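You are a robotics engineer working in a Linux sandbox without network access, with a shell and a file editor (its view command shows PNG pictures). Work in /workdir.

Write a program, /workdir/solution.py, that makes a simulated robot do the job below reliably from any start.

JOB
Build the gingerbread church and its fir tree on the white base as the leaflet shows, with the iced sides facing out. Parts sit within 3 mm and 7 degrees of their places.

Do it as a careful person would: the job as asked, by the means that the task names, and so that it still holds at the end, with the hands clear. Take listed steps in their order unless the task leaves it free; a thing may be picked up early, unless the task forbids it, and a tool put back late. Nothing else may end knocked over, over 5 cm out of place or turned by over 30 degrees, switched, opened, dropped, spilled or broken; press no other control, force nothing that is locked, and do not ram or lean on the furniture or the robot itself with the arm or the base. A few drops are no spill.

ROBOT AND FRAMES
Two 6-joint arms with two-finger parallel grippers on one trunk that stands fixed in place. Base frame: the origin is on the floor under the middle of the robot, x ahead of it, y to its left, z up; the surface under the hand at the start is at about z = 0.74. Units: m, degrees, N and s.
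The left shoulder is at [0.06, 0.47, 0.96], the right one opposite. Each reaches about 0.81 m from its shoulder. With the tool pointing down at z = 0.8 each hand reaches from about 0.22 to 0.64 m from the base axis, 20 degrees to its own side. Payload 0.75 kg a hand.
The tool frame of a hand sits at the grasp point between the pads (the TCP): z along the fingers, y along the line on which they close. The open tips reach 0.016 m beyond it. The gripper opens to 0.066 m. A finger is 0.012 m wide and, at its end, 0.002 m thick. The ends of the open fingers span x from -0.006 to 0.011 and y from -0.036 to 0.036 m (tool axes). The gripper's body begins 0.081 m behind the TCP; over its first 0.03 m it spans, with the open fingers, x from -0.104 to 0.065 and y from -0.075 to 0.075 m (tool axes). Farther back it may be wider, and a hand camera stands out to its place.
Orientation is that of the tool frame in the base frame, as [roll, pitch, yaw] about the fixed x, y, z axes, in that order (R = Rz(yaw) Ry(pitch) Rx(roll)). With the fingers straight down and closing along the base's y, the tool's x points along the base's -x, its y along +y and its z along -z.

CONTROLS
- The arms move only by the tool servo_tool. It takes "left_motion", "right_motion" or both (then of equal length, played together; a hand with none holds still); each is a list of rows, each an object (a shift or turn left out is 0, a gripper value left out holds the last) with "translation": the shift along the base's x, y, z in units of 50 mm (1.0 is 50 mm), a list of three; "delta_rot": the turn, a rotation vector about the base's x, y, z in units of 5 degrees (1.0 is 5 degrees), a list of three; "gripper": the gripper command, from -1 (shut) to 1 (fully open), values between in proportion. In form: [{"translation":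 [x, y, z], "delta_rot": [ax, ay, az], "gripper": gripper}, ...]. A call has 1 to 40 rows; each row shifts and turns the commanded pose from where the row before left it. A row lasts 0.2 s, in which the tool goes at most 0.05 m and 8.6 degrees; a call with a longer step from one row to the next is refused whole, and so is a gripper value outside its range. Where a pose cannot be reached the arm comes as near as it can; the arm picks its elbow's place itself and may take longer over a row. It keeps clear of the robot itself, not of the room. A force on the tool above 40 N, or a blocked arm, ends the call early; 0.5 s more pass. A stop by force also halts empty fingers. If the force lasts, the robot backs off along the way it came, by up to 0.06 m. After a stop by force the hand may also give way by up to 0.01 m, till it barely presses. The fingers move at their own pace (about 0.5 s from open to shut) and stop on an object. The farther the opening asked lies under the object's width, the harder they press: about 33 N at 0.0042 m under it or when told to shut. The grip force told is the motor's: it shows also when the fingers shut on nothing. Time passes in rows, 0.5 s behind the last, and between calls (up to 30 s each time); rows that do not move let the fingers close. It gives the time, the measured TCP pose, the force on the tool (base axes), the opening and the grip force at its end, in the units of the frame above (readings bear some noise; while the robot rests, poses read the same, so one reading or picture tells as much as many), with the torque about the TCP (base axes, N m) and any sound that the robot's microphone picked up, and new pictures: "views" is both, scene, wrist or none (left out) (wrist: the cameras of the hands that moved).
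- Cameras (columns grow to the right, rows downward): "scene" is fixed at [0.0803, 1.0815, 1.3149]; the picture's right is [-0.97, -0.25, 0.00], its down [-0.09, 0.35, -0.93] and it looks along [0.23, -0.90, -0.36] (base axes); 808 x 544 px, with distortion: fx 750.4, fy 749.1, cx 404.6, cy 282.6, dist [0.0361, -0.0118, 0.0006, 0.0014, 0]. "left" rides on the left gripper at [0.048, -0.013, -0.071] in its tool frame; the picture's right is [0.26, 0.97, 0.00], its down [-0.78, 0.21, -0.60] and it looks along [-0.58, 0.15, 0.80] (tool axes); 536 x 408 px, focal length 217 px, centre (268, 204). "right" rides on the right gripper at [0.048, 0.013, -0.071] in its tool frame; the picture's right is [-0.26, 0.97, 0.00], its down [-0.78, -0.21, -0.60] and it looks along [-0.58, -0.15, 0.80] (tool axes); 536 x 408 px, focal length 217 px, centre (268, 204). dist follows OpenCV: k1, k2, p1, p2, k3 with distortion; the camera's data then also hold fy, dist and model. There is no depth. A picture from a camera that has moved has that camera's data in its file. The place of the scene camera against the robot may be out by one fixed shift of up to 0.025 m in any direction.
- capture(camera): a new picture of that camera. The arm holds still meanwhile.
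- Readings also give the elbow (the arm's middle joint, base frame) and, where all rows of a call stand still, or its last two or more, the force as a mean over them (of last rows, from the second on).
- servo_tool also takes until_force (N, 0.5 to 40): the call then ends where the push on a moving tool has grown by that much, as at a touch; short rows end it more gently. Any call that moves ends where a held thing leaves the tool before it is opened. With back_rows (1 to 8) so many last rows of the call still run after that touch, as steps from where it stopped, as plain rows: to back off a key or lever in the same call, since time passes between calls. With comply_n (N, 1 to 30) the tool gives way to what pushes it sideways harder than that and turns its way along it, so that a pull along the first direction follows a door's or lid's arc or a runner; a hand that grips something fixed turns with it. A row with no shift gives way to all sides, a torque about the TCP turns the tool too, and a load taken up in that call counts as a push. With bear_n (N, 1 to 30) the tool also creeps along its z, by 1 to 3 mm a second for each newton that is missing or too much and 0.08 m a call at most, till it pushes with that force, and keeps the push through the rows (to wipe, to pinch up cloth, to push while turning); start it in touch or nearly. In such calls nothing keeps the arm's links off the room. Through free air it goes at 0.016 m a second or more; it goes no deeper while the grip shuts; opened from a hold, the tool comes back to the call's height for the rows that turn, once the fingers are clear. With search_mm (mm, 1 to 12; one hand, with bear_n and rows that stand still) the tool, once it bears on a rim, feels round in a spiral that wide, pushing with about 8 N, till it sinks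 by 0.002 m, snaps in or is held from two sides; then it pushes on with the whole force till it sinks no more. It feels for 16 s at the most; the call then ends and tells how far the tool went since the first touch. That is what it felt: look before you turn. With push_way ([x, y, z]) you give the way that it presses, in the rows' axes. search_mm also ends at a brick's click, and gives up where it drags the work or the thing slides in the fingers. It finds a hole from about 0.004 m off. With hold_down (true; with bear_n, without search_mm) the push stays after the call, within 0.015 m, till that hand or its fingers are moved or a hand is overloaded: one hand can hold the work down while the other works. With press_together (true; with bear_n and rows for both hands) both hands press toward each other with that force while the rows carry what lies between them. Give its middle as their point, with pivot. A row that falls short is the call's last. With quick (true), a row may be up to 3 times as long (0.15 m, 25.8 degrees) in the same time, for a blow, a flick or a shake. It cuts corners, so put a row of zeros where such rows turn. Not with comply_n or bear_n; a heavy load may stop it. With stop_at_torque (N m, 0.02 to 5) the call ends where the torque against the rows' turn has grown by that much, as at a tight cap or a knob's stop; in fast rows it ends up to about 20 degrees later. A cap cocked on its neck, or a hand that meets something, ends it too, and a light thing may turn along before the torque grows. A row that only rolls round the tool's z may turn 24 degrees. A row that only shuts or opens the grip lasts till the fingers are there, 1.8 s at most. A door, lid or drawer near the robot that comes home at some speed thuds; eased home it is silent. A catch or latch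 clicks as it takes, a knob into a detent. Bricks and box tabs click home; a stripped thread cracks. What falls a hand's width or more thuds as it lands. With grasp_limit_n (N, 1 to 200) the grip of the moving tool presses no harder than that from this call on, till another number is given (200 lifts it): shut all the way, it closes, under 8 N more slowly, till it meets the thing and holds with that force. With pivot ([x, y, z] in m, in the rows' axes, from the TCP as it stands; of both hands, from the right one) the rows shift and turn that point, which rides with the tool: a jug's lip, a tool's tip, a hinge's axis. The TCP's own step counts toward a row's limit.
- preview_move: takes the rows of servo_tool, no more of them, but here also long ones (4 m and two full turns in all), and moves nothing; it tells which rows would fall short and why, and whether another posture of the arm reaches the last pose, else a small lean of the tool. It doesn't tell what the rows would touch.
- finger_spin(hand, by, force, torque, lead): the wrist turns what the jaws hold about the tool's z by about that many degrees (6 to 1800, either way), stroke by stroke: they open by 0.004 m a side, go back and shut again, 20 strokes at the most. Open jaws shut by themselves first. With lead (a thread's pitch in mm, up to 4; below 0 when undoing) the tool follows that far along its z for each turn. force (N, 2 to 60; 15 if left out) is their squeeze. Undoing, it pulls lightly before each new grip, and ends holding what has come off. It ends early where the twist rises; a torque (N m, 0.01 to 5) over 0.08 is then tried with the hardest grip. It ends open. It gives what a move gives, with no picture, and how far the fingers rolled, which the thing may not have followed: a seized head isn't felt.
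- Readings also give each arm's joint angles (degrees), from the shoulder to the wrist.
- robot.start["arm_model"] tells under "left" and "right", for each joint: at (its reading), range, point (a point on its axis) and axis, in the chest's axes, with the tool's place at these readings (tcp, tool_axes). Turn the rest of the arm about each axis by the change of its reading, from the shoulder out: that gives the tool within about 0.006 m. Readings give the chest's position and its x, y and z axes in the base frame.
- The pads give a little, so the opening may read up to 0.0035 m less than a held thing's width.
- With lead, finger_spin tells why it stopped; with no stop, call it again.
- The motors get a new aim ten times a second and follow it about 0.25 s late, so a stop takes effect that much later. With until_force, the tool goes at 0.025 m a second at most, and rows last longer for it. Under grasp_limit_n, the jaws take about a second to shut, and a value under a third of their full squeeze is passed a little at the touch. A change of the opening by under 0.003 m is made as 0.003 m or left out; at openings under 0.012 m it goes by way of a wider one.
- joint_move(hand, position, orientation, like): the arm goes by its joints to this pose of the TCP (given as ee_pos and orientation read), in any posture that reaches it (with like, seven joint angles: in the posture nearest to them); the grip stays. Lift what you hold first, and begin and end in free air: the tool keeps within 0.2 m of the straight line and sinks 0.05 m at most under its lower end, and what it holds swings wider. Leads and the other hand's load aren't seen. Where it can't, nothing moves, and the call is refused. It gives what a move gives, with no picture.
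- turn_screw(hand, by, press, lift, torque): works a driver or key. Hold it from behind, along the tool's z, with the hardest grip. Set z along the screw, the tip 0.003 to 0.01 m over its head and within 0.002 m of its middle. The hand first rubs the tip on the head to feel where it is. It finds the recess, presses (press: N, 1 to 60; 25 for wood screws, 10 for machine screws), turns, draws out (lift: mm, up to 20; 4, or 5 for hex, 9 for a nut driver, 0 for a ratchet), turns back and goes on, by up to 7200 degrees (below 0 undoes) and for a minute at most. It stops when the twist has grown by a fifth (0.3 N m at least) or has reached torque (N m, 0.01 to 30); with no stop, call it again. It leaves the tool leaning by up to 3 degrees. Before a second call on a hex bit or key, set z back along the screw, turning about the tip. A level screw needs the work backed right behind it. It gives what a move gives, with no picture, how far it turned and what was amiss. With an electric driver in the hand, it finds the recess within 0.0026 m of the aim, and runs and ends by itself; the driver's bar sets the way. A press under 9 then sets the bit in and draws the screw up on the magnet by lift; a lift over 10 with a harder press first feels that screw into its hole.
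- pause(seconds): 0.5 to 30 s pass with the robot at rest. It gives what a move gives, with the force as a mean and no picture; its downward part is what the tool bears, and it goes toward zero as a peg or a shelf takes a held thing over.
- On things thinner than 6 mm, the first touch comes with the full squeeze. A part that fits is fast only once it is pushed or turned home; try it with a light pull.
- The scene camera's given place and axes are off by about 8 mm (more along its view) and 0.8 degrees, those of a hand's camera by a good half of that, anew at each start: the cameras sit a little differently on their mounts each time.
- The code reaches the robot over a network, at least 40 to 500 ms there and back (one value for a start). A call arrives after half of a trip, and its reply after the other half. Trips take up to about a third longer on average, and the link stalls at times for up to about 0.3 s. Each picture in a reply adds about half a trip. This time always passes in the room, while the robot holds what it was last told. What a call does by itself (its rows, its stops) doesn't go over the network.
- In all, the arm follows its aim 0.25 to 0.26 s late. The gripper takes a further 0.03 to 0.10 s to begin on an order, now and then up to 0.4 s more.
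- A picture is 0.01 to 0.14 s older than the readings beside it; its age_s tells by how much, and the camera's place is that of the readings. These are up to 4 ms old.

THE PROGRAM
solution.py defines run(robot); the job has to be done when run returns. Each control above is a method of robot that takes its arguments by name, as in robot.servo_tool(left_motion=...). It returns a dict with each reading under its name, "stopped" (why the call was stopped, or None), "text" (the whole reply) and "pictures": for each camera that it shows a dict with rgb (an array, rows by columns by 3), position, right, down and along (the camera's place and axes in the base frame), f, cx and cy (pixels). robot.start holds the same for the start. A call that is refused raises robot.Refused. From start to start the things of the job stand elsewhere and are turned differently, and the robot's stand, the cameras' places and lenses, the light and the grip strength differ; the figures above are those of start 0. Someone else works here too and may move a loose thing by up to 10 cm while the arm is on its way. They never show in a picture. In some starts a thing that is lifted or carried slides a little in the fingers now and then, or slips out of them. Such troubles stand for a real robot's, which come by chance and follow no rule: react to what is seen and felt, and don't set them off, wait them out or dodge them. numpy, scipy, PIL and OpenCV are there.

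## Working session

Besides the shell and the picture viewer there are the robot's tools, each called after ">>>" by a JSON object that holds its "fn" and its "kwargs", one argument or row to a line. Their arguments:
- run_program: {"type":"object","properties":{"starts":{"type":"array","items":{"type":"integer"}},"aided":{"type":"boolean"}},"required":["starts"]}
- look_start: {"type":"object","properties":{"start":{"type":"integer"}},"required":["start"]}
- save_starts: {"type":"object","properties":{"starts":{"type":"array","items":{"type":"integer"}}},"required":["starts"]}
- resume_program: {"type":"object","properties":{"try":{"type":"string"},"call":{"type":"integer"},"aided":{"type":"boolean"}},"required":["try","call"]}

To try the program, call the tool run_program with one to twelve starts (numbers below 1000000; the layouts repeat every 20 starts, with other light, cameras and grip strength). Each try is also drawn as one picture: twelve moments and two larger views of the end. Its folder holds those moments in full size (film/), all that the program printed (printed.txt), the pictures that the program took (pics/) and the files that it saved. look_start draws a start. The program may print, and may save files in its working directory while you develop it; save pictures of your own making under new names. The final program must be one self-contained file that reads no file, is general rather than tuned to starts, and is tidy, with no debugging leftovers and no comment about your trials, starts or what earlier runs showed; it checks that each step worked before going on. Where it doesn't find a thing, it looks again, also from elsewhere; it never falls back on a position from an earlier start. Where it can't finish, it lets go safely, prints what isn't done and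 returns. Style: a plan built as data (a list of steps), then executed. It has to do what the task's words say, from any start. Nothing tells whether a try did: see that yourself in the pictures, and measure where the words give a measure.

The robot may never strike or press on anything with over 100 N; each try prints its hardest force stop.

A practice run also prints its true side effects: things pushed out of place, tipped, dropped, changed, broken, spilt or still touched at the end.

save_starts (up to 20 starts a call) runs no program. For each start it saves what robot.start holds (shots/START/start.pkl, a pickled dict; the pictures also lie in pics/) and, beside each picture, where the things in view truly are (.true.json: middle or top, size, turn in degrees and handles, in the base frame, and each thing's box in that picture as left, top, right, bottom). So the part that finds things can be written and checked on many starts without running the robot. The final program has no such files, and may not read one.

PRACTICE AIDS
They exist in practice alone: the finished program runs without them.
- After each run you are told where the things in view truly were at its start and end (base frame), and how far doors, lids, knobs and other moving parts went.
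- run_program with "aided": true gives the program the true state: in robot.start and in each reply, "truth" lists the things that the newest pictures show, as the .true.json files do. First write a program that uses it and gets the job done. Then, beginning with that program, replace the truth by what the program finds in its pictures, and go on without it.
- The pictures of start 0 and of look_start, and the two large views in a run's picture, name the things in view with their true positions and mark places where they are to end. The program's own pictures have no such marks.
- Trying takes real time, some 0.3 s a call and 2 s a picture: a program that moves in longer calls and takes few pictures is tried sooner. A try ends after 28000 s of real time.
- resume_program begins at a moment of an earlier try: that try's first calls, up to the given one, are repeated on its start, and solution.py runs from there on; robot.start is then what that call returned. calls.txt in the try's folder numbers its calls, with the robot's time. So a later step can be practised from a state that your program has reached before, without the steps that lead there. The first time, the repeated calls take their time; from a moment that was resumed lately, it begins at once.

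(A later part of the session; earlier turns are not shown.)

```bash
cd /workdir && cat src/k_skills.py
```

```text
from j_find import *  # DEV

# ---------------------------------------------------------------- taking, passing on and placing

# shape: what is placed; anchor: the shape that it goes on; place: its pose on that; turns: yaws that do equally well;
# ways: rows of poses (against the place) that it may come in by; rim: how high it would sit if it missed its socket;
# release: where its place leaves it play, the pose (against the place) at which it is lined up and let go
Step = namedtuple("Step", "shape anchor place turns ways rim release", defaults=[None])


def check_seen(thing):
    if thing.area > 150 and thing.alike < (0.45 if thing.match > 0.15 else 0.8):
        raise Lost(thing, "is not where it was")


def squeezed(part, arm):
    """The part as it looks in the grip: a little thinner between the fingers."""
    axis, middle = inv(part.local)[:3, 1], part.shape.middle
    thinner = np.eye(3) - (0.02 + 0.0006 * arm.squeeze) * np.outer(axis, axis)
    return Mesh(moved(part.shape.mesh.faces, pose(middle, thinner) @ pose(-middle)))


def shut(arm, part, grip):
    """Closes on the part no harder than it takes, and ties the part to the hand."""
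    bite = grip.bite
    for allowance in (1, 0.8, 0.5, 0):
        arm.move(opening=grip.width - bite, rest=3)
        note("shut", bite, arm.opening, arm.squeeze)  # DEV
        if arm.squeeze > max(allowance * grip.force, 2 * EMPTY):
            break
        bite += min(0.1 + (1.1 * grip.force - arm.squeeze) / 8, 0.3 * grip.bite)
        arm.move(opening=slackened(grip), rest=2)
    else:
        raise Lost(part, "was not between the fingers")
    if arm.opening > grip.width + 2:
        arm.move(opening=grip.opening, rest=2)
        raise Lost(part, "does not lie between the fingers as it should")
    hold = inv(part.pose) @ arm.pose @ pose(PAD)
    part.attach(arm)
    part.unsettle(spread((0.3, 1.0, 0.3), (2.0, 0.7, 1.5)), hold)
    square = 0.8 if grip.flat else 50
    arm.world.pin(part, arm, pose(PAD), inv(grip.tool), spread((50, 0.3, 50), (square, 50, square)))
    arm.held, part.mesh = part, squeezed(part, arm)


def grasp(arm, part, grip):
    arm.grip, planned = grip, part.local @ grip.tool

    def check_there():
        check_seen(part)
        if part.edges > 600 and part.match < 0.05:
            raise Lost(part, "does not lie as it seemed to")
        if norm(gap(part.local @ grip.tool, planned)[:3]) > 10:
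            raise Trouble(f"the {part.name} has moved")

    travel(arm, backed(part.pose @ grip.tool), grip.opening, look=part)
    check_there()
    arm.move(arm.straight(backed(part.pose @ grip.tool, 30), backed(part.pose @ grip.tool, 1)), look=part, pace=0.4)
    check_there()
    note("grasp", gap(arm.pose, part.pose @ grip.tool))  # DEV
    arm.settle(part.pose @ grip.tool)
    shut(arm, part, grip)


def pick(arm, part, grip):
    make_room(arm, arm.joints_for(shifted(part.pose @ grip.tool, [0 * UP, LIFT * UP])))
    grasp(arm, part, grip)
    arm.move(arm.straight(raised(arm.pose, part)), pace=0.2, look=True)


def let_go(arm, parent=None, groove=None):
    """Opens the hand and draws it back; the part stays with the parent, or with the other hand.

    groove: a pose on the parent into which the part drops, except along its length.
    """
    part, arm.held = arm.held, None
    if parent:
        part.attach(parent)
        part.mesh = part.shape.mesh
        part.unsettle(spread(1.5, 2.5), pose(part.shape.boxes[0, 0]))
        arm.world.jostle()
    if groove is not None:
        part.put(parent, parent.pose @ groove @ at((inv(groove) @ part.local)[0, 3], 0), spread((3, 0.7, 0.6), 0.8))
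    arm.move([arm.q], slackened(arm.grip), rest=1, touching=True)
    arm.move(arm.straight(backed(arm.pose)), pace=0.4, look=parent and part)


def lead(arm, places, **how):
    """Moves the held part straight through these poses."""
    arm.move(arm.straight(*[place @ inv(arm.held.local) for place in places]), **how)


def hover(arm, target):
    """Brings the held part to rest at a pose."""
    for _ in range(4):
        lead(arm, [target], pace=0.08)
        off = gap(arm.held.pose, target)
        note("hover", off[:3], arm.force)  # DEV
        if norm(off[:2]) < 1.6 and abs(off[2]) < 2:
            return


def size_up(part, eyes):
    """Looks at a part with one camera after the other for as long as that shifts it."""
    for eye in (eyes[::-1] * 2)[:4]:
        before = part.local
        eye.look(part)
        if max(misplacement(part, part.parent.pose @ before)) < 2:
            return


def feel_in(arm, home, rim, eyes):
    """Lowers the held part in short presses; where it lands on the rim, lifts it and aims anew."""
    part, chance = arm.held, np.random.default_rng(0)
    firm = 7.4 + 0.09 * arm.grip.force  # newtons felt plus millimetres of lag that mean it goes no deeper

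    def height():
        return part.pose[2, 3] - home()[2, 3]

    top = rim
    for misses in range(24):
        aside = chance.uniform(-1, 1, 2) * min(0.1 * misses, 1.5)
        hover(arm, shifted(home(), (*aside, top + 3)))
        aim = top - 3.5
        while True:
            lead(arm, [shifted(home(), (*aside, aim))], pace=0.06, touching=True)
            note("peck", misses, aside, untwist(inv(home()) @ part.pose), aim, arm.force, arm.squeeze)  # DEV
            if arm.force[2] + height() - aim > firm or height() - aim > 7 or height() < 0.5:
                break
            aim = min(aim - 1.5, max(height() - (3.5 if height() > rim - 5 else 7), -2.5))
        arm.world.jostle()
        if height() < max(rim - 4, 3.5) or misses % 3 == 1:
            if misses % 6 == 4:
                part.unsettle(play_of(part).near / 2, play_of(part).pivot)
                arm.look()
            size_up(part, eyes)
            note("seen", untwist(inv(home()) @ part.pose))  # DEV
            if height() < 2 + 0.3 * min(misses, 0.8 * rim):
                return
        top = height()
    raise Trouble(f"the {part.name} does not go into its place")


def set_down(arm, place):
    """Puts the held part back on its stand or down on the mat."""
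    part = arm.held
    on_stand = part.stand and norm(gap(place, part.stand.pose)[:2]) < 5
    support, rim = (part.stand, part.stand.shape.size[2]) if on_stand else (arm.world.things[0], 4)
    local = inv(support.pose) @ place
    travel(arm, shifted(place, UP * LIFT) @ inv(part.local), look=True)
    lead(arm, [shifted(support.pose @ local, UP * (rim + 4))], pace=0.3)
    feel_in(arm, lambda: support.pose @ local, rim, [arm])
    let_go(arm, support)


def pass_on(move):
    """Leaves the part to the taker, from hand to hand or by putting it down."""
    if move.in_air:
        travel(move.arm, move.meeting @ inv(move.part.local), look=True)
        grasp(move.taker, move.part, move.second)
        let_go(move.arm)
        park(move.arm)
    else:
        set_down(move.arm, move.meeting)
        pick(move.taker, move.part, move.second)


def offset(part, home):
    """The way from where the middle of a part belongs to where it is."""
    return apply(part.pose, part.shape.middle) - apply(home, part.shape.middle)


def misplacement(part, home):
    """How far a part is from where it belongs, in millimetres and degrees."""
    turn = rotvec(home[:3, :3].T @ part.pose[:3, :3]) * ([0, 1, 1] if part.shape is STICK else 1)
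    return norm(offset(part, home)), norm(turn) / DEG


def line_up(arm, target):
    """Brings the held part to rest exactly where it is to be let go."""
    for attempt in range(10):
        arm.world.jostle()
        lead(arm, [target()], pace=0.1, look=attempt % 4 == 0)
        off = offset(arm.held, target())
        note("line", untwist(inv(target()) @ arm.held.pose), arm.force)  # DEV
        if norm(off) > 6:
            raise Trouble(f"the {arm.held.name} does not line up with its place")
        if max(norm(off[:2]), abs(off[2]) / 2, misplacement(arm.held, target())[1] / 2) < 0.5 + 0.07 * attempt:
            return


def watch(arm, part, stops):
    """Has the free arm look from the side at a part that the other will lead through these poses."""
    outline = box_balls(part.shape, stops[-2])[:, :3]
    lower = outline[outline[:, 2] < outline[:, 2].min() + 50]
    sides = [stops[-1][:3, :3] @ (0.55 * x, y, 0) + 0.65 * UP for x, y in product((-1, 1), repeat=2)]
    tool = viewpoint(arm, lower[::len(lower) // 14 + 1], sides, 150,
                     [*(stops @ inv(part.local)), backed(stops[-1] @ inv(part.local))])
    if tool is None or part.shape is STICK:  # from the side it is white on the white leaflet
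        park(arm)
        return []
    if norm(gap(tool, arm.pose)) > 1:
        travel(arm, tool, WIDEST)
    return [arm]


def nearest_turn(part, step, anchor):
    turns = [at(0, 0, 0, yaw) for yaw in step.turns]
    return max(turns, key=lambda turn: (anchor.pose @ step.place @ turn)[:3, 0] @ part.pose[:3, 0])


def sign_off(part, step, anchor, failures):
    """Counts the step as done if the part sits in its place; one with play may yet be slid sideways."""
    local = step.place @ nearest_turn(part, step, anchor)
    off = offset(part, anchor.pose @ local) * (1 if step.release is None else (0.55, 0.55, 1))
    if norm(off) < 3.5 + 0.2 * failures and misplacement(part, anchor.pose @ local)[1] < 6:
        part.attach(anchor)
        part.placed, part.due, part.snug = step, anchor.due @ local, step.release is None
        play = 0.5 if part.snug else 2.0
        part.world.pin(part, anchor, step.place, local, spread((play, play, 0.3), (0.7, 0.3, 1)))
    return part.placed


def leave(arm, step, anchor, witness):
    """Lets go of a part in its place and makes sure that it has stayed there."""
    part, turn = arm.held, nearest_turn(arm.held, step, anchor)
    local = step.place @ turn
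    if step.release is not None:
        line_up(arm, lambda: arm.world.the(BASE).pose @ anchor.due @ step.place @ step.release @ turn)
    let_go(arm, anchor, None if step.rim else local)
    if witness is not arm and max(misplacement(part, anchor.pose @ local)) > 1.2:
        witness.look(part)
    note("PLACED", part.name, untwist(inv(anchor.pose @ local) @ part.pose), offset(part, arm.world.the(BASE).pose @ anchor.due @ local))  # DEV
    check_seen(part)
    if not sign_off(part, step, anchor, len(arm.failed)):
        shift, angle = misplacement(part, anchor.pose @ local)
        raise Trouble(f"the {part.name} sits {shift:.0f} mm and {angle:.0f} degrees off")


def place(arm, step, anchor, yaw, way):
    part, turn = arm.held, at(0, 0, 0, yaw)

    def home():
        return anchor.pose @ step.place @ turn

    first, *way = [inv(turn) @ stop @ turn for stop in way]
    travel(arm, home() @ first @ inv(part.local), look=part)
    eyes = [arm] + watch(arm.other, part, home() @ [first, *way, np.eye(4)])
    lead(arm, home() @ [first, way[0]], pace=0.35)
    size_up(part, eyes)
    check_seen(anchor)
    if way[1:]:
        lead(arm, home() @ way[1:], pace=0.3, look=part)
    note("above", untwist(inv(home()) @ part.pose))  # DEV
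    if step.rim:
        feel_in(arm, lambda: home() @ pose(rotation=way[-1][:3, :3]), step.rim, eyes)
    leave(arm, step, anchor, eyes[-1])


def ways_of(step, anchor):
    last = np.eye(4) if step.rim else step.release
    return np.array([anchor.pose @ step.place @ np.array([*way, last]) @ at(0, 0, 0, yaw)
                     for yaw, way in product(step.turns, step.ways)])


def carry_out(step, arms):
    """Fetches a part for the step and places it."""
    anchor = arms[0].world.the(step.anchor)
    parts = [thing for thing in anchor.world.things if thing.shape is step.shape and not thing.placed]
    parts = [part for part in parts if part.parent is anchor or part.haunts] or parts
    if not any(arm.held for arm in arms) and sign_off(parts[0], step, anchor, 0):
        return
    for _ in range(4):
        move = best_transfer(arms, parts, ways_of(step, anchor))
        note("transfer", move)  # DEV
        if not move.arm.held:
            pick(move.arm, move.part, move.grip)
        if move.meeting is None:
            return place(move.arm, step, anchor, *list(product(step.turns, step.ways))[move.way])
        pass_on(move)
    raise Trouble(f"no grip suits the {step.shape.name}")


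def true_up(arms):
    """Slides back each placed part that a close look shows to have strayed within its play, the lowest first."""
    world = arms[0].world

    def strayed(part, tolerance):
        return part.placed and not part.snug and norm(offset(part, world.the(BASE).pose @ part.due)[:2]) > tolerance

    for tolerance, part in product((1.9, 2.2, 2.5), sorted(world.things, key=lambda thing: thing.pose[2, 3])):
        if not strayed(part, tolerance):
            continue
        note("EVENT strayed", part.name, offset(part, world.the(BASE).pose @ part.due))  # DEV
        step, anchor, grips = part.placed, part.parent, GRIPS[part.shape]
        costs = np.vstack([taking_costs(arm, part, [part.pose], grips) for arm in arms]) + [grip.cost for grip in grips]
        if costs.min() < np.inf:
            arm, grip = list(product(arms, grips))[costs.argmin()]
            park(arm.other)
            world.jostle()
            travel(arm, backed(part.pose @ grip.tool), grip.opening, look=part)
            if strayed(part, tolerance):
                part.placed = False
                grasp(arm, part, grip)
                leave(arm, step, anchor, arm)


def look_over(arms):
    """Makes sure from both sides that all that was placed is still there."""
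    world = arms[0].world
    for arm in arms:
        park(arm.other)
        if glance(arm, world.the(BASE).pose[:2, 3], (-0.6, 0.7 * SIDE[arm.hand], 1), 330):
            note("over", *[(t.name, int(t.area), float(t.alike), t.match) for t in world.things if t.placed])  # DEV
            for thing in world.things:
                if thing.placed:
                    check_seen(thing)


# ---------------------------------------------------------------- after a mishap


def withdraw(arm):
    """Gets a hand that is close to something clear: straight up with a part, straight back without."""
    if Obstacles(arm).gaps(arm.q[None], loaded_balls(arm))[0] < 8:
        arm.move(arm.straight(raised(arm.pose, arm.held) if arm.held else backed(arm.pose)), pace=0.3, look=True)


def get_clear(arms):
    """Settles which hand holds the part, if any, and gets both clear of the work."""
    for arm in arms:
        if arm.grip:
            arm.failed.append(arm.grip)
            if not arm.held and arm.opening < slackened(arm.grip) - 3:
                arm.move(opening=slackened(arm.grip), rest=2)
    for arm in arms:
        if arm.held and arm.held.parent is not arm:
            if arm.other.held:
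                let_go(arm)
            else:
                arm.held.attach(arm)
    for arm in sorted(arms, key=lambda arm: arm.held is not None):
        with suppress(Trouble):
            withdraw(arm)


def find_again(arms, lost, step):
    """Looks for what has gone missing: first around where it was, then everywhere."""
    world, spots = arms[0].world, []
    if lost in world.things and not any(arm.held is lost for arm in arms):
        homes = [t.pose @ step.place for t in world.things if t.shape is step.anchor and lost.shape is step.shape]
        homes += list(resting_places(lost)) if lost.stand else []
        lost.haunts = [lost.pose] + [home for home in homes if norm(gap(home, lost.pose)[:2]) < 60]
        spots = [lost.pose[:2, 3] + aside for aside in ((0, -70), (50, 0), (0, 70), (-50, 0))]
        lost.mesh, lost.placed = lost.shape.mesh, lost.shape is BASE
        world.things.remove(lost)
        world.missing.append(lost)
    for where in (spots, world.spots):
        search([arm for arm in arms if not arm.held], where)


def put_away(arm):
    """Sets down a part that cannot be placed: on its stand if that is in reach, or else on the mat."""
    part = arm.held
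    for places in (resting_places(part), *[free_places(part, lie) for lie in (*lies(part.shape), np.eye(4))]):
        costs = taking_costs(arm, part, places, [present_grip(arm)])[:, 0]
        if costs.min() < np.inf:
            with suppress(Trouble):
                set_down(arm, places[costs.argmin()])
            if not arm.held:
                return
            withdraw(arm)
```

```bash
cd /workdir && cat src/j_find.py
```

```text
from i_plan import *  # DEV

# ---------------------------------------------------------------- finding the things
# Pictures are laid over each other as a map of what is unexplained; each patch is then tried for what it is.

SURE, PLENTY = 0.55, 400  # a thing counts as found by this share of its edge points, or by this surplus of them
CELL = 2.5
GROUND = np.dstack(np.meshgrid(np.arange(150, 800, CELL), np.arange(-800, 800, CELL)))
LEVEL, ASKEW = spread((6, 6, 0.2), (0.2, 0.2, 10)), spread(6, 10)  # doubts about a pose, in the room's axes

Shot = namedtuple("Shot", "arm q view")
Guess = namedtuple("Guess", "thing place stand doubt")
Sighting = namedtuple("Sighting", "merit share guess camera lead", defaults=[0])  # lead: in merit, over any rival


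def camera_of(shot):
    return shot.arm.tool_at(shot.q) @ shot.arm.camera.local


def novelty(shot, known):
    """For each pixel: -1 where it shows the mat or the base, 0 for a hand or a known thing, and 1 elsewhere."""
    view, cast = shot.view, np.zeros(2)
    hues = hue(cv2.GaussianBlur(view.rgb.astype(np.float32), (5, 5), 0))

    def shows(colour):
        return np.linalg.norm(hues - cast - hue(np.array(colour)), axis=2) < 0.18

    for _ in range(3):
        cast = np.median(np.vstack([cast, hues[shows(TEAL) & ~view.hidden] - hue(np.array(TEAL))]), 0)
    owner = Drawing(view.lens, camera_of(shot), bodies(known), 1).owner
    on_base = np.isin(owner, [k for k, thing in enumerate(known) if thing.shape is BASE])
    return np.where(shows(TEAL) | shows(WHITE) & on_base, -1, (owner <= 0) | on_base) * ~view.hidden


def cover_map(shots, known):
    """The novelty of the ground as seen from above, a little over the mat."""
    votes = np.zeros(GROUND.shape, np.float32)
    points = np.dstack([GROUND, np.full(GROUND.shape[:2], known[0].pose[2, 3] + TAB)])
    for shot in shots:
        near, image = apply(inv(camera_of(shot)), points), novelty(shot, known).astype(np.float32)
        pixels = shot.view.lens.project(near).astype(np.float32)
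        laid = cv2.remap(np.dstack([image, abs(image)]), pixels, None, cv2.INTER_LINEAR)
        votes += laid * (300 / np.linalg.norm(near, axis=2, keepdims=True)) ** 4
    return votes[..., 0] / (votes[..., 1] + 0.02)


def footprint(shape, place, origin, size):
    """The cells of a map with this origin and size that the lower part of a shape covers."""
    cells = np.zeros(size, np.uint8)
    corners = apply(place, shape.boxes[:, :1] + shape.boxes[:, 1:] * list(product((-1, 1), repeat=3)))
    for box in corners[corners[..., 2].min(1) < corners[..., 2].min() + 20]:
        cv2.fillConvexPoly(cells, cv2.convexHull(np.rint((box[:, :2] - origin) / CELL).astype(np.int32)), 1)
    return cells


def likeness(cover, shape):
    """For each cell, how well the shape's footprint fits there (up to 2), and at which yaw."""
    half, yaws, scores = int(norm(shape.size) / 2 / CELL) + 10, np.arange(0, 180, 6), []
    for yaw in yaws:
        inside = np.max([footprint(own, at(0, 0, 0, yaw), -half * CELL, (2 * half + 1,) * 2)
                         for own in (shape, shape.stand) if own], 0)
        around = cv2.dilate(inside, np.ones((9, 9), np.uint8)) - inside
        kernel = inside / inside.sum() - around / around.sum()
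        scores.append(cv2.filter2D(cover, -1, kernel, borderType=cv2.BORDER_CONSTANT))
    return np.max(scores, 0), yaws[np.argmax(scores, 0)]


def set_out(guess, scale=1.0):
    """Enters a thing, with its stand, as found on the mat."""
    thing, world = guess.thing, guess.thing.world
    lowest, mat = thing, world.things[0]
    thing.put(mat, guess.place, spread(0.05, 0.05))
    if guess.stand:
        if thing.stand:
            world.things.remove(thing.stand)
        local = inv(mat.pose) @ guess.place @ at(0, 0, -thing.shape.raised)
        lowest = thing.stand = world.add(guess.stand, mat, local, spread(0.05, 0.05))
        thing.put(lowest, guess.place, spread((0.4, 0.3, 0.1), (0.7, 0.1, 0.5)))
    lowest.unsettle(guess.doubt * scale, lowest.level())
    world.things.append(thing)
    world.missing.remove(thing)


def clashes(shape, place, things):
    """Whether a shape at this place would lie largely inside one of the things."""
    points = box_balls(shape, place)[:, :3]
    outside = (np.abs(apply(inv(thing.pose), points)[:, None] - thing.shape.boxes[:, 0]) - thing.shape.boxes[:, 1]
               for thing in things if thing.shape in GRIPS)
    return any(np.mean(own.max(2).min(1) < 0) > 0.4 for own in outside)


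def sighting(guess, shots, known, play):
    """Tries a guess on the pictures that would show most of it, with this play in the cameras' poses."""
    trial, shape = World(), guess.thing.shape
    for thing in known:
        if thing.shape in (MAT, BASE) or norm(gap(thing.pose, guess.place)[:2]) < 140:
            trial.add(thing.shape, None, thing.pose, spread(0.2, 0.02))
    count = len(trial.things)
    trial.missing.append(Thing(trial, shape, None, guess.place, spread(1, 1)))
    set_out(guess._replace(thing=trial.missing[0]))

    def shown(shot):
        owner = Drawing(shot.view.lens.scaled(0.25), camera_of(shot), bodies(trial.things), 1).owner
        return (owner >= count) & (cv2.resize(shot.view.hidden.astype(np.uint8), owner.shape[::-1]) == 0)

    found, due, camera = 0.0, 40.0, None
    for shot in sorted(shots, key=lambda shot: -shown(shot).sum())[:3]:
        if shown(shot).sum() > 20:
            camera = Frame(trial, None, camera_of(shot), play)
            view = shot.view.cropped(4 * np.argwhere(shown(shot)), 48)
            trial.fit(view, camera, WIDE if shape is not BASE else WIDER[:2] + WIDER)
            found += sum(thing.match * thing.edges for thing in trial.things[count:])
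            due += sum(thing.edges for thing in trial.things[count:])
    place = trial.things[count].pose @ at(0, 0, shape.raised if guess.stand else 0)
    if shape is STICK:
        place = place @ pose(rotation=rx(-np.arctan2(place[2, 1], place[2, 2])))
    found *= not clashes(shape, place, known)
    return Sighting(found - 0.35 * due, found / due, guess._replace(place=place), camera and camera.pose)


def traces(thing, shot):
    """A picture's palette for a lost thing, and the lines of sight (spot on the mat, slant) that show its colour."""
    palette, (mat, *others) = Palette(shot.view, camera_of(shot), thing, 90), thing.world.things
    rays = palette.lens.rays(np.indices(palette.new.shape[::-1]).T) @ palette.camera[:3, :3].T
    rays /= np.minimum(rays[..., 2:], -0.01)
    spots = palette.camera[:3, 3] + rays * (mat.pose[2, 3] - palette.camera[2, 3])
    known = np.array([other.pose[:3, 3] for other in others])
    palette.new &= ((spots > known.min(0) - 100) & (spots < known.max(0) + (30, 100, 100))).all(2)
    return palette, np.dstack([spots, rays])[shrunk(palette.new & palette.plain, 1)]


def tumbled(thing, shots):
    """Yields poses, at any slant, that lay a lost thing over unexplained patches of its colours; the best first."""
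    chance, middle, floor = np.random.default_rng(0), thing.shape.middle, thing.world.things[0].pose[2, 3]
    corners = box_balls(thing.shape, pose(-middle))[::3, :3]
    palettes, lines = zip(*sorted((traces(thing, shot) for shot in shots), key=lambda clue: -len(clue[1]))[:5])
    if not len(lines[0]):
        return
    spots, rays = np.split(chance.choice(np.vstack(lines), 6000), 2, 1)
    turns = Rotation.from_quat(chance.normal(size=(6000, 4))).as_matrix()
    turns[::2] = rz(chance.uniform(0, 2 * np.pi, 3000)) @ chance.choice(lies(thing.shape), 3000)[:, :3, :3]
    heights = chance.exponential(12, 6000) - (turns[:, 2] @ corners.T).min(1)
    broods = pose(spots + rays * heights[:, None], turns)[:, None]
    for size in np.geomspace(1, 0.08, 12):
        places = np.vstack(broods)
        scores = sum(palette.worth(places @ pose(-middle)) for palette in palettes)
        scores = np.where(apply(places, corners)[..., 2].min(1) > floor - 4, scores, -1).reshape(len(broods), -1)
        places = broods[np.arange(len(broods)), scores.argmax(1)][np.argsort(-scores.max(1))[:int(20 + 80 * size)]]
        steps = size * spread(12, 20) * chance.normal(size=(36, 6)) * (chance.random((36, 6)) < 0.6)
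        broods = places[:, None] @ [*twist(steps), *pose(rotation=[np.eye(3), rx(np.pi), ry(np.pi), rz(np.pi)])]
    while len(places):
        yield places[0] @ pose(-middle)
        apart = np.linalg.norm(places[:, :3, 2:] - places[0, :3, 2:], axis=1)
        places = places[(apart > (0.3, 12)).any(1)]


def rivals(one, other):
    """Whether two guesses differ by more than a turn that leaves the thing looking the same."""
    shape, along = one.thing.shape, one.place[:3, 0] @ other.place[:3, 0]
    return other.thing.shape is not shape or (along if shape.sided else abs(along)) < 0.7


def best_sighting(guesses, *evidence):
    """The best of the guesses, after trying it also turned about and, if it has strayed, turned over."""
    options = [sighting(guess, *evidence) for guess in guesses]
    guess = max(options, key=lambda option: option.merit).guess
    middle, turns = guess.thing.shape.middle, [rz(np.pi)] + [rx(np.pi), ry(np.pi)] * (guess.doubt is ASKEW)
    places = guess.place @ pose(middle, turns) @ pose(-middle)
    options += [sighting(guess._replace(place=place), *evidence) for place in places]
    best = max(options, key=lambda option: option.merit)
    second = max([0] + [option.merit for option in options if rivals(best.guess, option.guess)])
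    note("seen", guess.thing.name, guess.place[:3, 3], guess.place[2, :3], int(best.merit), best.share, int(second))  # DEV
    return best._replace(lead=best.merit - second)


def sightings(sought, shots, play):
    """Yields what best explains each place worth a look, the likeliest first; sought may shrink meanwhile."""
    world = sought[0].world
    known = [thing for thing in world.things if thing not in sought]
    for thing in [thing for thing in sought if thing.haunts]:
        guesses = [Guess(thing, place, None, LEVEL) for place in thing.haunts]
        guesses += [Guess(thing, place, None, ASKEW) for place in islice(tumbled(thing, shots), 3)]
        yield best_sighting(guesses, shots, known, play)
    cover, settled = cover_map(shots, known), np.zeros(GROUND.shape[:2], np.uint8)
    maps = {shape: likeness(cover, shape) for shape in {thing.shape for thing in sought}}
    while sought:
        for thing in set(world.things) - set(known) - set(sought):
            settled |= footprint(thing.shape, thing.pose, GROUND[0, 0], cover.shape)
        wanted = {thing.shape: thing for thing in sought}
        best = np.max([maps[shape][0] for shape in wanted], 0) * (1 - settled)
        if best.max() < 0.55:
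            return
        patch = np.linalg.norm(GROUND - GROUND.reshape(-1, 2)[best.argmax()], axis=2) < 20
        settled, guesses = settled | patch, []
        for shape, thing in wanted.items():
            scores, yaws = (layer[patch] for layer in maps[shape])
            place = known[0].pose @ at(*GROUND[patch][scores.argmax()], shape.raised, yaws[scores.argmax()])
            turns = (0, 90) if shape is LID else (0, 180) if shape.sided else (0,)
            if scores.max() > 0.75 * best.max():
                guesses += [Guess(thing, place @ at(0, 0, 0, turn), shape.stand, LEVEL) for turn in turns]
        yield best_sighting(guesses, shots, known, play)


def glance(arm, spot, toward, distance):
    """Takes a picture of a spot on the mat from a given side, if the arm can."""
    tool = viewpoint(arm, apply(arm.world.things[0].pose, [(*spot, 20)]), [toward], distance, [parking(arm.other)])
    if tool is None:
        return []
    travel(arm, tool, WIDEST, look=True)
    return [Shot(arm, arm.q, arm.view)]


def sight_base(arm, base):
    """Looks for the base with one hand's camera; its known shape tells how far that arm is out."""
    world, side = arm.world, SIDE[arm.hand]
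    for spot in (None, (450, 0), (400, 120 * side), (520, 60 * side), (400, 350 * side), (300, 0), (450, -150 * side)):
        unfitted = world.state()
        shots = glance(arm, spot, (-0.3, 0.3 * side, 1), 330) if spot else [Shot(arm, arm.q, arm.view)]
        world.restore(unfitted)
        for seen in islice(sightings([base], shots, spread(10, 4)), 3 * len(shots)):
            if seen.share > 0.7:
                if base in world.missing:
                    set_out(seen.guess._replace(doubt=spread((60, 60, 0.1), (0, 0, 15))))
                for doubt in (spread(15, 3), spread(4, 1)):
                    world.pin(base, arm.camera, *[inv(seen.camera) @ seen.guess.place] * 2, doubt)
                arm.study()
                return shots
    raise Trouble(f"the {arm.hand} hand's camera does not find the base")


def stations(shots, known):
    """Spots spread evenly over the mat as far as these pictures show it."""
    bare = cv2.erode((cover_map(shots, known) < -0.3).astype(np.uint8), np.ones((7, 7), np.uint8))
    low, high = np.percentile(GROUND[bare > 0], (0.5, 99.5), axis=0)
    xs, ys = (np.linspace(a, b, 2 * int((b - a) / 230) + 3)[1::2] for a, b in zip(low, high))
    return [(x, y) for k, y in enumerate(ys) for x in xs[::(-1) ** k]]


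def search(arms, spots):
    """Looks at these spots, from one side after another, until nothing is missing."""
    world, shots = arms[0].world, []
    for x, y, distance, lead in ((-0.45, 0.1, 240, 140), (0.1, 0.6, 220, 100), (-0.9, -0.3, 220, 0)):
        if not (world.missing and spots):
            break
        for spot in spots:
            arm = max(arms, key=lambda arm: SIDE[arm.hand] * spot[1])
            shots += glance(arm, spot, (x, y * SIDE[arm.hand], 1), distance)
        for seen in islice(sightings(world.missing, shots, spread(3, 0.6)), 8 * len(shots)):
            if (seen.share > SURE or seen.merit > PLENTY) and seen.lead >= lead:
                set_out(seen.guess, 0.35)
        for arm, q, view in shots[-len(spots):]:
            now, arm.q = arm.q, q
            world.explain(view, arm)
            arm.q = now
    return shots


def take_stock(arms, shapes):
    """Finds the base and one part for each of the shapes."""
    world = arms[0].world
    mat = world.add(MAT, None, at(0, 0, 748), spread((0.01, 0.01, 4), 0.02))
    world.missing += [Thing(world, shape, mat, np.eye(4), spread(1, 1)) for shape in (BASE, *shapes)]
    base, shots = world.missing[0], []
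    for arm in arms:
        seat = seat_of_camera(arm.hand, arm.view.lens, arm.view.rgb, arm.opening)
        arm.camera.put(arm, arm.pose @ seat, spread(1, 0.4))
        arm.look()
    for arm in arms:
        shots += sight_base(arm, base)
    base.placed = True
    for _ in range(2):
        world.spots = stations(shots, world.things)
        shots += search(arms, world.spots)
```

```bash
cd /workdir && cat src/i_plan.py
```

```text
from h_arm import *  # DEV

# ---------------------------------------------------------------- finding free ways and good grips

ROOM = 22.0  # kept around everything on the way
STAND_OFF = 40.0  # from here the open hand goes straight to its grip
LIFT = 28.0  # a part is drawn straight up this far
TALLEST = 130.0  # a part that is not yet found may reach this high anywhere
ROBOT_FRONT = 182.0
ROBOT_STAND = at(ROBOT_FRONT - 200, 0, 632), (200, 1000, 200)


def box_balls(shape, frame):
    """Small balls along the edges of a shape's boxes."""
    points = []
    for middle, half in shape.boxes:
        grid = np.array(list(product(*[np.linspace(-1, 1, int(h / 9) + 2) if h > 5 else [0.0] for h in half])))
        points.append(middle + grid[np.abs(grid).max(1) == 1] * (half - 3))
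    points = apply(frame, np.vstack(points))
    return np.c_[points, np.full(len(points), 4.5)]


def loaded_balls(arm, opening=None):
    """Balls for a hand and what it holds."""
    load = [box_balls(arm.held.shape, arm.held.local)] if arm.held else []
    return np.vstack([hand_balls(opening or arm.opening), *load])


def arm_balls(arm, q, balls):
    """Middles and radii of the given balls of the hand and of balls along the forearm."""
    tool, points, _ = arm.linkage(q)
    forearm = points[:, 2:3] + np.linspace(0, 1, 7)[:, None] * (points[:, 3:4] - points[:, 2:3])
    return np.concatenate([apply(tool, balls[:, :3]), forearm], 1), np.r_[balls[:, 3], np.full(7, 38.0)]


class Obstacles:
    """The things and the robot's stand as boxes, a slope for the leaflet behind them, and the other arm."""

    def __init__(self, arm, without=(), other_at=None):
        self.arm, other = arm, arm.other
        self.boxes = [(thing.pose @ pose(middle), half) for thing in arm.world.things
                      if thing is not arm.held and thing not in without for middle, half in thing.shape.boxes]
        mat = arm.world.things[0].pose
        back = max([450] + [frame[0, 3] + np.abs(frame[0, :3]) @ half for frame, half in self.boxes[1:]])
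        self.boxes.append((mat @ pose((back + 30, 0, 0), ry(-50 * DEG)) @ pose((200, 0, -100)), (200, 1000, 100)))
        self.boxes.append(ROBOT_STAND)
        if arm.world.missing:
            self.boxes.append((mat, (1000, 1000, TALLEST)))
        q = other.q[None] if other_at is None else other.joints_for(np.array(other_at))
        middles, radii = arm_balls(other, q, hand_balls(other.opening))
        self.other = np.vstack(middles), np.tile(radii, len(q))

    def from_other(self, q, balls):
        """For each set of joint angles, how far the arm is from the other one (up to 40 mm)."""
        (middles, radii), (others, sizes) = arm_balls(self.arm, q, balls), self.other
        least = np.full(len(q), 40.0)
        near = (others.max(0) + 120 > middles.min(1)) & (others.min(0) - 120 < middles.max(1))
        for k in np.nonzero(near.all(1))[0]:
            least[k] = min(least[k], (cdist(middles[k], others) - radii[:, None] - sizes).min() - 10)
        return least

    def gaps(self, q, balls):
        """For each set of joint angles, how far the arm is from the nearest obstacle (up to 40 mm)."""
        middles, radii = arm_balls(self.arm, q, balls)
        least = self.from_other(q, balls)
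        low, high = (middles - radii[:, None]).min(1) - 40, (middles + radii[:, None]).max(1) + 40
        for frame, half in self.boxes:
            reach = np.abs(frame[:3, :3]) @ half
            near = ((frame[:3, 3] + reach > low) & (frame[:3, 3] - reach < high)).all(1)
            if near.any():
                out = np.abs(apply(inv(frame), middles[near])) - half
                apart = np.linalg.norm(np.maximum(out, 0), axis=-1) + np.minimum(out.max(-1), 0)
                least[near] = np.minimum(least[near], (apart - radii).min(1))
        return least

    def hidden(self, eyes, points):
        """For each place of a camera, the share of the points that it cannot see."""
        rays = eyes[:, None] - points
        rays /= np.linalg.norm(rays, axis=-1, keepdims=True)
        samples = (points + np.arange(10, 140, 7)[:, None, None, None] * rays).reshape(-1, 3)
        blocked = KDTree(self.other[0]).query(samples, distance_upper_bound=12)[0] < 12
        for frame, half in self.boxes:
            if norm(frame[:3, 3] - points.mean(0)) < 170 and max(half) < 200:
                blocked |= (np.abs(apply(inv(frame), samples)) < half).all(1)
        return blocked.reshape(-1, *rays.shape[:2]).any(0).mean(1)


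def route(arm, goal, opening=None):
    """A path of joint angles to the goal that keeps the arm and its load clear of everything."""
    balls, obstacles, chance = loaded_balls(arm, opening), Obstacles(arm), np.random.default_rng(0)
    end_gaps = obstacles.gaps(np.array([arm.wanted, goal]), balls) - 1.5
    rise_and_fold = np.array([[0, -1, 0, 0, 1, 0], [0, -1, 1.6, 0, -0.6, 0]]) * DEG
    paths = [[arm.wanted, goal]]
    for size in np.linspace(3, 45, 500):
        shares = np.abs(chance.normal(0, 0.12, (2, 1))) * [[1], [-1]] + [[0], [1]]
        vias = arm.wanted + shares * (goal - arm.wanted) + chance.uniform(0, size, (2, 2)) @ rise_and_fold
        vias = np.clip(vias + chance.normal(0, 0.12 * size * DEG, (2, 6)), LOWEST + 4 * DEG, HIGHEST - 4 * DEG)
        paths.append([arm.wanted, *vias, goal])
    best = (-np.inf, None)
    for path in paths:
        for shift, turn in ((60, 30), (12, 6)):
            q = between(path, shift, turn)
            tips = chain(arm.hand, np.vstack([arm.wanted, goal, q]))[0][:, :3, 3]
            needed = np.minimum(ROOM, (end_gaps + 0.25 * cdist(tips[2:], tips[:2])).min(1))
            spare = (obstacles.gaps(q, balls) - needed).min()
            if spare <= best[0]:
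                break
        else:
            best = (spare, path[1:])
            if spare >= 0:
                break
    if best[0] < -8:
        raise Trouble(f"there is no free way for the {arm.hand} arm")
    return best[1]


def make_room(arm, q):
    """Parks the other arm if it is empty and in the way of these joint angles."""
    if not arm.other.held and Obstacles(arm).from_other(q, hand_balls(WIDEST)).min() < (40 if arm.held else 25):
        park(arm.other)


def travel(arm, tool, opening=None, look=None):
    """Goes to a pose by a free way."""
    goal = arm.joints_for(tool)
    make_room(arm, between([arm.wanted, goal], 40, 20))
    arm.move(route(arm, goal, opening), opening, look)


def parking(arm):
    return pose(shoulder(arm.hand) + (190, 0, 80), DOWN)


def park(arm):
    if norm(gap(parking(arm), arm.pose)[:3]) > 40:
        arm.move(route(arm, arm.joints_for(parking(arm))))


def backed(tool, by=STAND_OFF):
    return tool @ pose((0, 0, -by))


def raised(tool, part):
    """The tool's pose once it has drawn the part up and out; the halved parts reach deepest into each other."""
    return shifted(tool, UP * LIFT * (2 if part.shape in (TREE_TOP, SPIRE_TOP) else 1))


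def viewpoint(arm, points, towards, distance, other_at=None):
    """A free tool pose whose camera sees the points, as nearly as it can from one of the given directions."""
    lens, middle, towards = arm.view.lens, points.mean(0), np.array(towards, float)
    ray = lens.rays((lens.width / 2, 0.25 * lens.height))
    onto_ray = orthonormal([(1, 0, 0), np.cross(ray, (1, 0, 0)) / norm(ray), ray / norm(ray)]).T
    turns = rz(np.arange(0, 360, 20) * DEG)
    axes = (turns[:, None] @ ry(np.pi + np.arange(5, 96, 13) * DEG)).reshape(-1, 1, 3, 3)
    cameras = np.vstack([pose(middle - axes[..., 2] * (distance + farther), axes @ turns @ onto_ray)
                         for farther in (0, 35, 75, 125, 190)])
    q = arm.joints_for(cameras @ inv(arm.camera.local))
    effort = np.where(leeway(q) > 5, 0.3 * np.abs(q - arm.q).max(-1) + 0.3 * cameras[..., 2, 1], np.inf)
    rolls = np.arange(len(q)), effort.argmin(1)
    cameras, q, costs = np.r_[[arm.camera.pose], cameras[rolls]], np.r_[[arm.q], q[rolls]], np.r_[-0.25, effort[rolls]]
    pixels = lens.project(apply(inv(arm.camera.pose), points))
    u, v = np.clip(pixels, 0, (lens.width - 1, lens.height - 1)).astype(int).T
    costs[0] += 6 * np.mean(~shrunk(hand_mask(lens, arm.camera.local, arm.opening) == 0, 22)[v, u])
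    sights = cameras[:, :3, 3] - middle
    costs += np.abs(np.linalg.norm(sights, axis=1) - distance) / 70
    costs += np.sqrt(8 * cdist(sights, towards, "cosine").min(1))
    some = np.argsort(costs)[:min(200, np.isfinite(costs).sum())]
    obstacles = Obstacles(arm, [arm.other.held], other_at)
    some = some[obstacles.gaps(q[some], hand_balls(WIDEST)) > 28]
    if not len(some):
        return None
    return arm.tool_at(q[some[np.argmin(costs[some] + 4 * obstacles.hidden(cameras[some, :3, 3], points))]])


# tool: its pose in the part's frame; bite: how far under the width the fingers close; force: the least squeeze wanted
Grip = namedtuple("Grip", "tool width opening bite force flat cost")
FIRM, LIGHT = (3.1, 20.0), (1.35, 3.0)  # bite and force for a plate


def grips_at(spots, yaws, tilts, width, opening, squeeze, flat=True):
    """Grips on spots (x, y, z, cost) of a part, closing along its y turned by a yaw, leaning sideways."""
    return [Grip(pose(spot[:3], rz(yaw * DEG) @ ry(tilt * DEG) @ DOWN) @ pose(-PAD), width, opening, *squeeze, flat,
                 spot[3] + (tilt / 45) ** 2) for spot, yaw, tilt in product(spots, yaws, tilts)]


def plate_grips(*spots, tilts=range(-80, 81, 10), squeeze=FIRM):
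    spots = {(x * sign, 0, z, cost) for x, z, cost in spots for sign in (-1, 1)}
    return grips_at(sorted(spots), (0, 180), tilts, 8.0, 26.0, squeeze)


def low_grips(*spots, squeeze=FIRM):
    """Grips on a plate from below and from the sides, which leave its top free."""
    grips = plate_grips(*[(x, z, 0) for x, z in spots], tilts=range(90, 271, 18), squeeze=squeeze)
    return [grip._replace(cost=1) for grip in grips if apply(grip.tool, PAD)[0] * grip.tool[0, 2] < 10]


def edge_grips(x, z, across, width, squeeze=(5.5, 12.0)):
    """Grips from edge to edge of a plate that lies on its face, closing at an angle to its height."""
    turns = [ry((across + half) * DEG) @ rx(side * DEG) for half, side in product((0, 180), (-90, 90))]
    spots, opening = [(0, 0, 3.5, 0), (0, 0, 5, 1.5)], min(width + 16, WIDEST)
    level = grips_at(spots, [0], range(-45, 46, 15), width, opening, squeeze)
    return [grip._replace(tool=pose((x, 0, z), turn) @ grip.tool, flat=False) for turn, grip in product(turns, level)]


FALLEN_GRIPS = {
    GABLE: low_grips((0, 16), (30, 28)) + edge_grips(0, 3.5, 90, 56),
    LONG_WALL: low_grips((0, 16), (42, 26)) + edge_grips(-49, 41, 0, 58) + edge_grips(49, 41, 0, 58),
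    NARROW_WALL: low_grips((0, 18), (0, 50)) + edge_grips(0, 30, 90, 42) + edge_grips(0, 90, 90, 42),
    WIDE_WALL: low_grips((0, 18), (10, 50)) + edge_grips(0, 30, 90, 54) + edge_grips(0, 90, 90, 54),
    TREE_FOOT: low_grips((0, 10)) + edge_grips(0, 3.5, 90, 30),
    SPIRE_FOOT: low_grips((0, 10)) + edge_grips(0, 9, 90, 50),
    TREE_TOP: low_grips((13, 8), squeeze=LIGHT) + edge_grips(0, 22, 90, 47, (2.5, 4.0)),
    SPIRE_TOP: low_grips((13, 9)) + edge_grips(0, 2, 90, 50),
}
GRIPS = {
    GABLE: plate_grips((0, 78, 0), (20, 68, 0.6)),
    LONG_WALL: plate_grips((0, 52, 0), (10, 55, 0.5), (25, 55, 1.2), (44, 55, 2.5)),
    NARROW_WALL: plate_grips((0, 108, 0), (10, 116, 0.5), (8, 88, 0.4)),
    WIDE_WALL: plate_grips((0, 108, 0), (0, 117, 0.2), (7, 118, 0.4), (15, 116, 0.7), (14, 88, 0.7)),
    TREE_FOOT: plate_grips((0, 26, 0), (12, 40, 0.8)),
    SPIRE_FOOT: plate_grips((0, 23, 0), (10.5, 44, 0.8)),
    TREE_TOP: plate_grips((0, 55, 0), (0, 34, 0.5), squeeze=LIGHT),
    SPIRE_TOP: plate_grips((0, 64, 0), (0, 40, 0.5)),
    ROOF: grips_at([(0, 0, 17.5, 0)], range(0, 360, 15), range(-50, 51, 10), 20.0, 44.0, (4.3, 17.0), flat=False),
    STICK: grips_at([(0, 0, 3, 0), (-20, 0, 3, 0.7), (20, 0, 3, 0.7)], (0, 180), range(-50, 51, 10), 10.2, 28.0,
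                    (1.75, 3.5)),
    LID: [grip for yaw, width, cost in ((90, 58.0, 0), (0, 64.0, 15))
          for grip in grips_at([(0, 0, 12, cost)], (yaw, yaw + 180), range(-60, 61, 10), width, WIDEST, (5.5, 16.0))],
}


def strain(arm, part, tools, openings):
    """How ill each row of tool poses suits the arm: infinite if out of reach or not free."""
    q, obstacles = arm.joints_for(tools), Obstacles(arm, [part], other_at=[parking(arm.other)])
    spare, costs = leeway(q).min(1), np.full(len(q), np.inf)
    smooth = np.abs(np.diff(q, axis=1)).max((1, 2)) < 70 * DEG
    for opening in set(openings):
        fit = (spare > 0) & smooth & np.equal(openings, opening)
        if fit.any():
            gaps = obstacles.gaps(q[fit].reshape(-1, 6), hand_balls(opening)).reshape(fit.sum(), -1).min(1)
            costs[fit] = np.where(gaps > 0.5, 3 * np.exp(-spare[fit] / 8) + 3 * np.exp(-np.abs(gaps) / 4), np.inf)
    return costs


def mistrust(arm, grips):
    """A cost for each grip that is like those with which the arm has failed."""
    return np.array([sum(1.5 * np.exp(-(norm(rotvec(grip.tool[:3, :3].T @ bad.tool[:3, :3])) / 0.4) ** 2)
                         for bad in arm.failed) for grip in grips])


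def slackened(grip):
    """The opening that lets go of a part."""
    return min(WIDEST, grip.width + 10)


def taking_costs(arm, part, places, grips):
    """The costs of taking the part, in a row for each place and a column for each grip."""
    tools = (np.array(places)[:, None] @ np.array([grip.tool for grip in grips])).reshape(-1, 4, 4)
    tools = np.stack([backed(tools), tools, raised(tools, part)], 1)
    return strain(arm, part, tools, [grip.opening for grip in grips] * len(places)).reshape(len(places), len(grips))


def placing_costs(arm, part, ways, grips):
    """For each grip, the cost of the best of the ways into the place, and which that is."""
    tools = ways[:, None] @ np.array([grip.tool for grip in grips])[:, None]
    tools = np.concatenate([tools, backed(tools[:, :, -1:], 30)], 2)
    costs = np.array([strain(arm, part, some, [slackened(grip) for grip in grips]) for some in tools])
    return costs.min(0) + [grip.cost for grip in grips] + mistrust(arm, grips), costs.argmin(0)


def lies(shape):
    """The poses in which a shape rests on a level surface without a stand."""
    if not shape.stand:
        return [np.eye(4)]
    turns = (0,) if shape is STICK else (-90, 90) if shape.sided else (-90,)
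    return [pose(UP * shape.size[1] / 2, rx(turn * DEG)) @ pose(-shape.middle) for turn in turns]


def free_places(part, lie=np.eye(4), most=300):
    """Poses on the mat, among the other things, at which the part would touch nothing."""
    mat, *others = part.world.things
    taken = np.vstack([box_balls(thing.shape, thing.pose)[:, :2] for thing in others if thing is not part])
    tries = np.random.default_rng(0).uniform([*taken.min(0), 0], [*taken.max(0), 360], (6000, 3))
    places = mat.pose @ [at(x, y, 0, yaw) for x, y, yaw in tries[Delaunay(taken).find_simplex(tries[:, :2]) >= 0]] @ lie
    outlines = apply(places, box_balls(part.shape, np.eye(4))[:, :3])[..., :2]
    room = np.minimum(KDTree(taken).query(outlines)[0], outlines[..., 0] - ROBOT_FRONT).min(1)
    return places[room >= min(ROOM, room.max())][:most]


def resting_places(part):
    if not part.stand:
        return free_places(part)
    return part.stand.pose @ [at(0, 0, part.shape.raised, yaw) for yaw in (0, 180)]


# An arm with the grips that it could use and what each would cost.
Choice = namedtuple("Choice", "arm grips costs")
# One arm takes the part and either goes one of the ways with it or leaves it to a taker, in the air or at rest.
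Transfer = namedtuple("Transfer", "cost part arm grip way meeting taker second in_air", defaults=[None] * 8)
RELAY_COST, DETOUR_COST = 2.5, 8.0


def hands_apart(first, second):
    """Whether two hands can hold a part at once with these grips."""
    if norm(apply(first.tool, PAD) - apply(second.tool, PAD)) < 14 or first.tool[:3, 2] @ second.tool[:3, 2] > 0.6:
        return False
    balls = [hand_balls(grip.opening) for grip in (first, second)]
    middles = [apply(grip.tool, own[:, :3]) for grip, own in zip((first, second), balls)]
    return (cdist(*middles) - 1.15 * (balls[0][:, 3:] + balls[1][:, 3])).min() > 5


def meeting_in_air(part, arm, first, taker, second):
    """The cost and the pose at which one hand best passes the part to the other."""
    a, b = first.tool[:3, 2], second.tool[:3, :3] @ rx(DEG) @ UP
    side, up = (b - a) * SIDE[arm.hand] / norm(b - a), -(a + b) / norm(a + b)
    yaw, roll, pitch = np.array(list(product(range(-40, 41, 20), range(-30, 31, 15), range(-60, 1, 20)))).T * DEG
    turns = rz(yaw) @ ry(pitch) @ rx(roll) @ np.array([np.cross(side, up), side, up])
    height = arm.world.things[0].pose[2, 3] + 235 + 0.5 * max(0, part.shape.size[2] - 80)
    places = np.vstack([pose((x, y, height), turns) for x, y in product((220, 300), (-70, 0, 70))])
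    places = places @ pose(-apply(second.tool, PAD))
    holds = (arm, first), (taker, second)
    q = [hand.joints_for(np.stack([places @ grip.tool, backed(places @ grip.tool)], 1)) for hand, grip in holds]
    costs = sum(3 * np.exp(-leeway(own).min(1) / 12) for own in q) + 0.3 * (1 - places[:, 2, 2])
    some = np.argsort(costs)[:8]
    costs = costs[some] + sum(taking_costs(hand, part, places[some], [grip])[:, 0] for hand, grip in holds)
    return costs.min(), places[some[costs.argmin()]]


def relay_in_air(part, giver, taker):
    """The best way to pass a part from hand to hand."""
    best, costs, tried = Transfer(np.inf), RELAY_COST + giver.costs[:, None] + taker.costs, 0
    for i, j in zip(*np.unravel_index(np.argsort(costs, None), costs.shape)):
        first, second = giver.grips[i], taker.grips[j]
        if costs[i, j] >= best.cost or tried > 12:
            break
        if hands_apart(first, second):
            tried += 1
            cost, meeting = meeting_in_air(part, giver.arm, first, taker.arm, second)
            if costs[i, j] + cost < best.cost:
                best = Transfer(costs[i, j] + cost, part, giver.arm, first, None, meeting, taker.arm, second, True)
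    return best


def relay_at_rest(part, giver, taker):
    """The best way to put a part down and take it anew."""
    places, costs, grips = resting_places(part), RELAY_COST, []
    for choice in (giver, taker):
        some = np.argsort(choice.costs)[:3000 // len(places)]
        table = choice.costs[some] + taking_costs(choice.arm, part, places, [choice.grips[k] for k in some])
        costs = costs + table.min(1)
        grips.append([choice.grips[k] for k in some[table.argmin(1)]])
    k = costs.argmin()
    return Transfer(costs[k], part, giver.arm, grips[0][k], None, places[k], taker.arm, grips[1][k], False)


def go_between(arm, shape, taker):
    """The grips with which an arm could hold a plate for the taker, who can place it."""
    grips, order = GRIPS[shape] + FALLEN_GRIPS[shape], np.argsort(taker.costs)[:40]
    costs = [next((taker.costs[k] for k in order if hands_apart(grip, taker.grips[k])), np.inf) for grip in grips]
    return Choice(arm, grips, DETOUR_COST + np.add(costs, [grip.cost + 4 * (not grip.flat) for grip in grips]))


def present_grip(arm):
    return arm.grip._replace(tool=inv(arm.held.local))


def best_transfer(arms, parts, ways):
    """The cheapest way to bring one of the parts to its place, directly or by changes of grip."""
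    options, givers, shape = [Transfer(np.inf)], [], parts[0].shape

    def best():
        return min(options, key=lambda option: option.cost)

    def add_relays(takers):
        for taker, (part, giver) in product(takers, sorted(givers, key=lambda entry: entry[1].costs.min())):
            by_hand = taker.arm is not giver.arm and shape in FALLEN_GRIPS
            for relay in [relay_in_air] * by_hand + [relay_at_rest]:
                if RELAY_COST + giver.costs.min() + taker.costs.min() + 0.5 < best().cost:
                    options.append(relay(part, giver, taker))

    holding = [(arm.held, arm) for arm in arms if arm.held]
    for part, arm in holding or product(parts, arms):
        if holding:
            grips, taking = [present_grip(arm)], np.zeros(1)
        else:
            grips = GRIPS[shape] + (FALLEN_GRIPS.get(shape, []) if part.pose[2, 2] < 0.8 else [])
            taking = taking_costs(arm, part, [part.pose], grips)[0] + mistrust(arm, grips)
        placing, way = placing_costs(arm, part, ways, grips)
        k = np.argmin(taking + placing)
        options.append(Transfer(taking[k] + placing[k], part, arm, grips[k], way[k]))
        givers.append((part, Choice(arm, grips, taking + [0.4 * grip.cost for grip in grips])))
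    placers = [Choice(arm, GRIPS[shape], placing_costs(arm, parts[0], ways, GRIPS[shape])[0]) for arm in arms]
    add_relays(placers)
    if best().cost > RELAY_COST + DETOUR_COST and shape in FALLEN_GRIPS:
        add_relays([go_between(placer.arm.other, shape, placer) for placer in placers])
    if best().cost == np.inf:
        raise Lost(parts[0], "cannot be brought to its place by either arm")
    return best()
```

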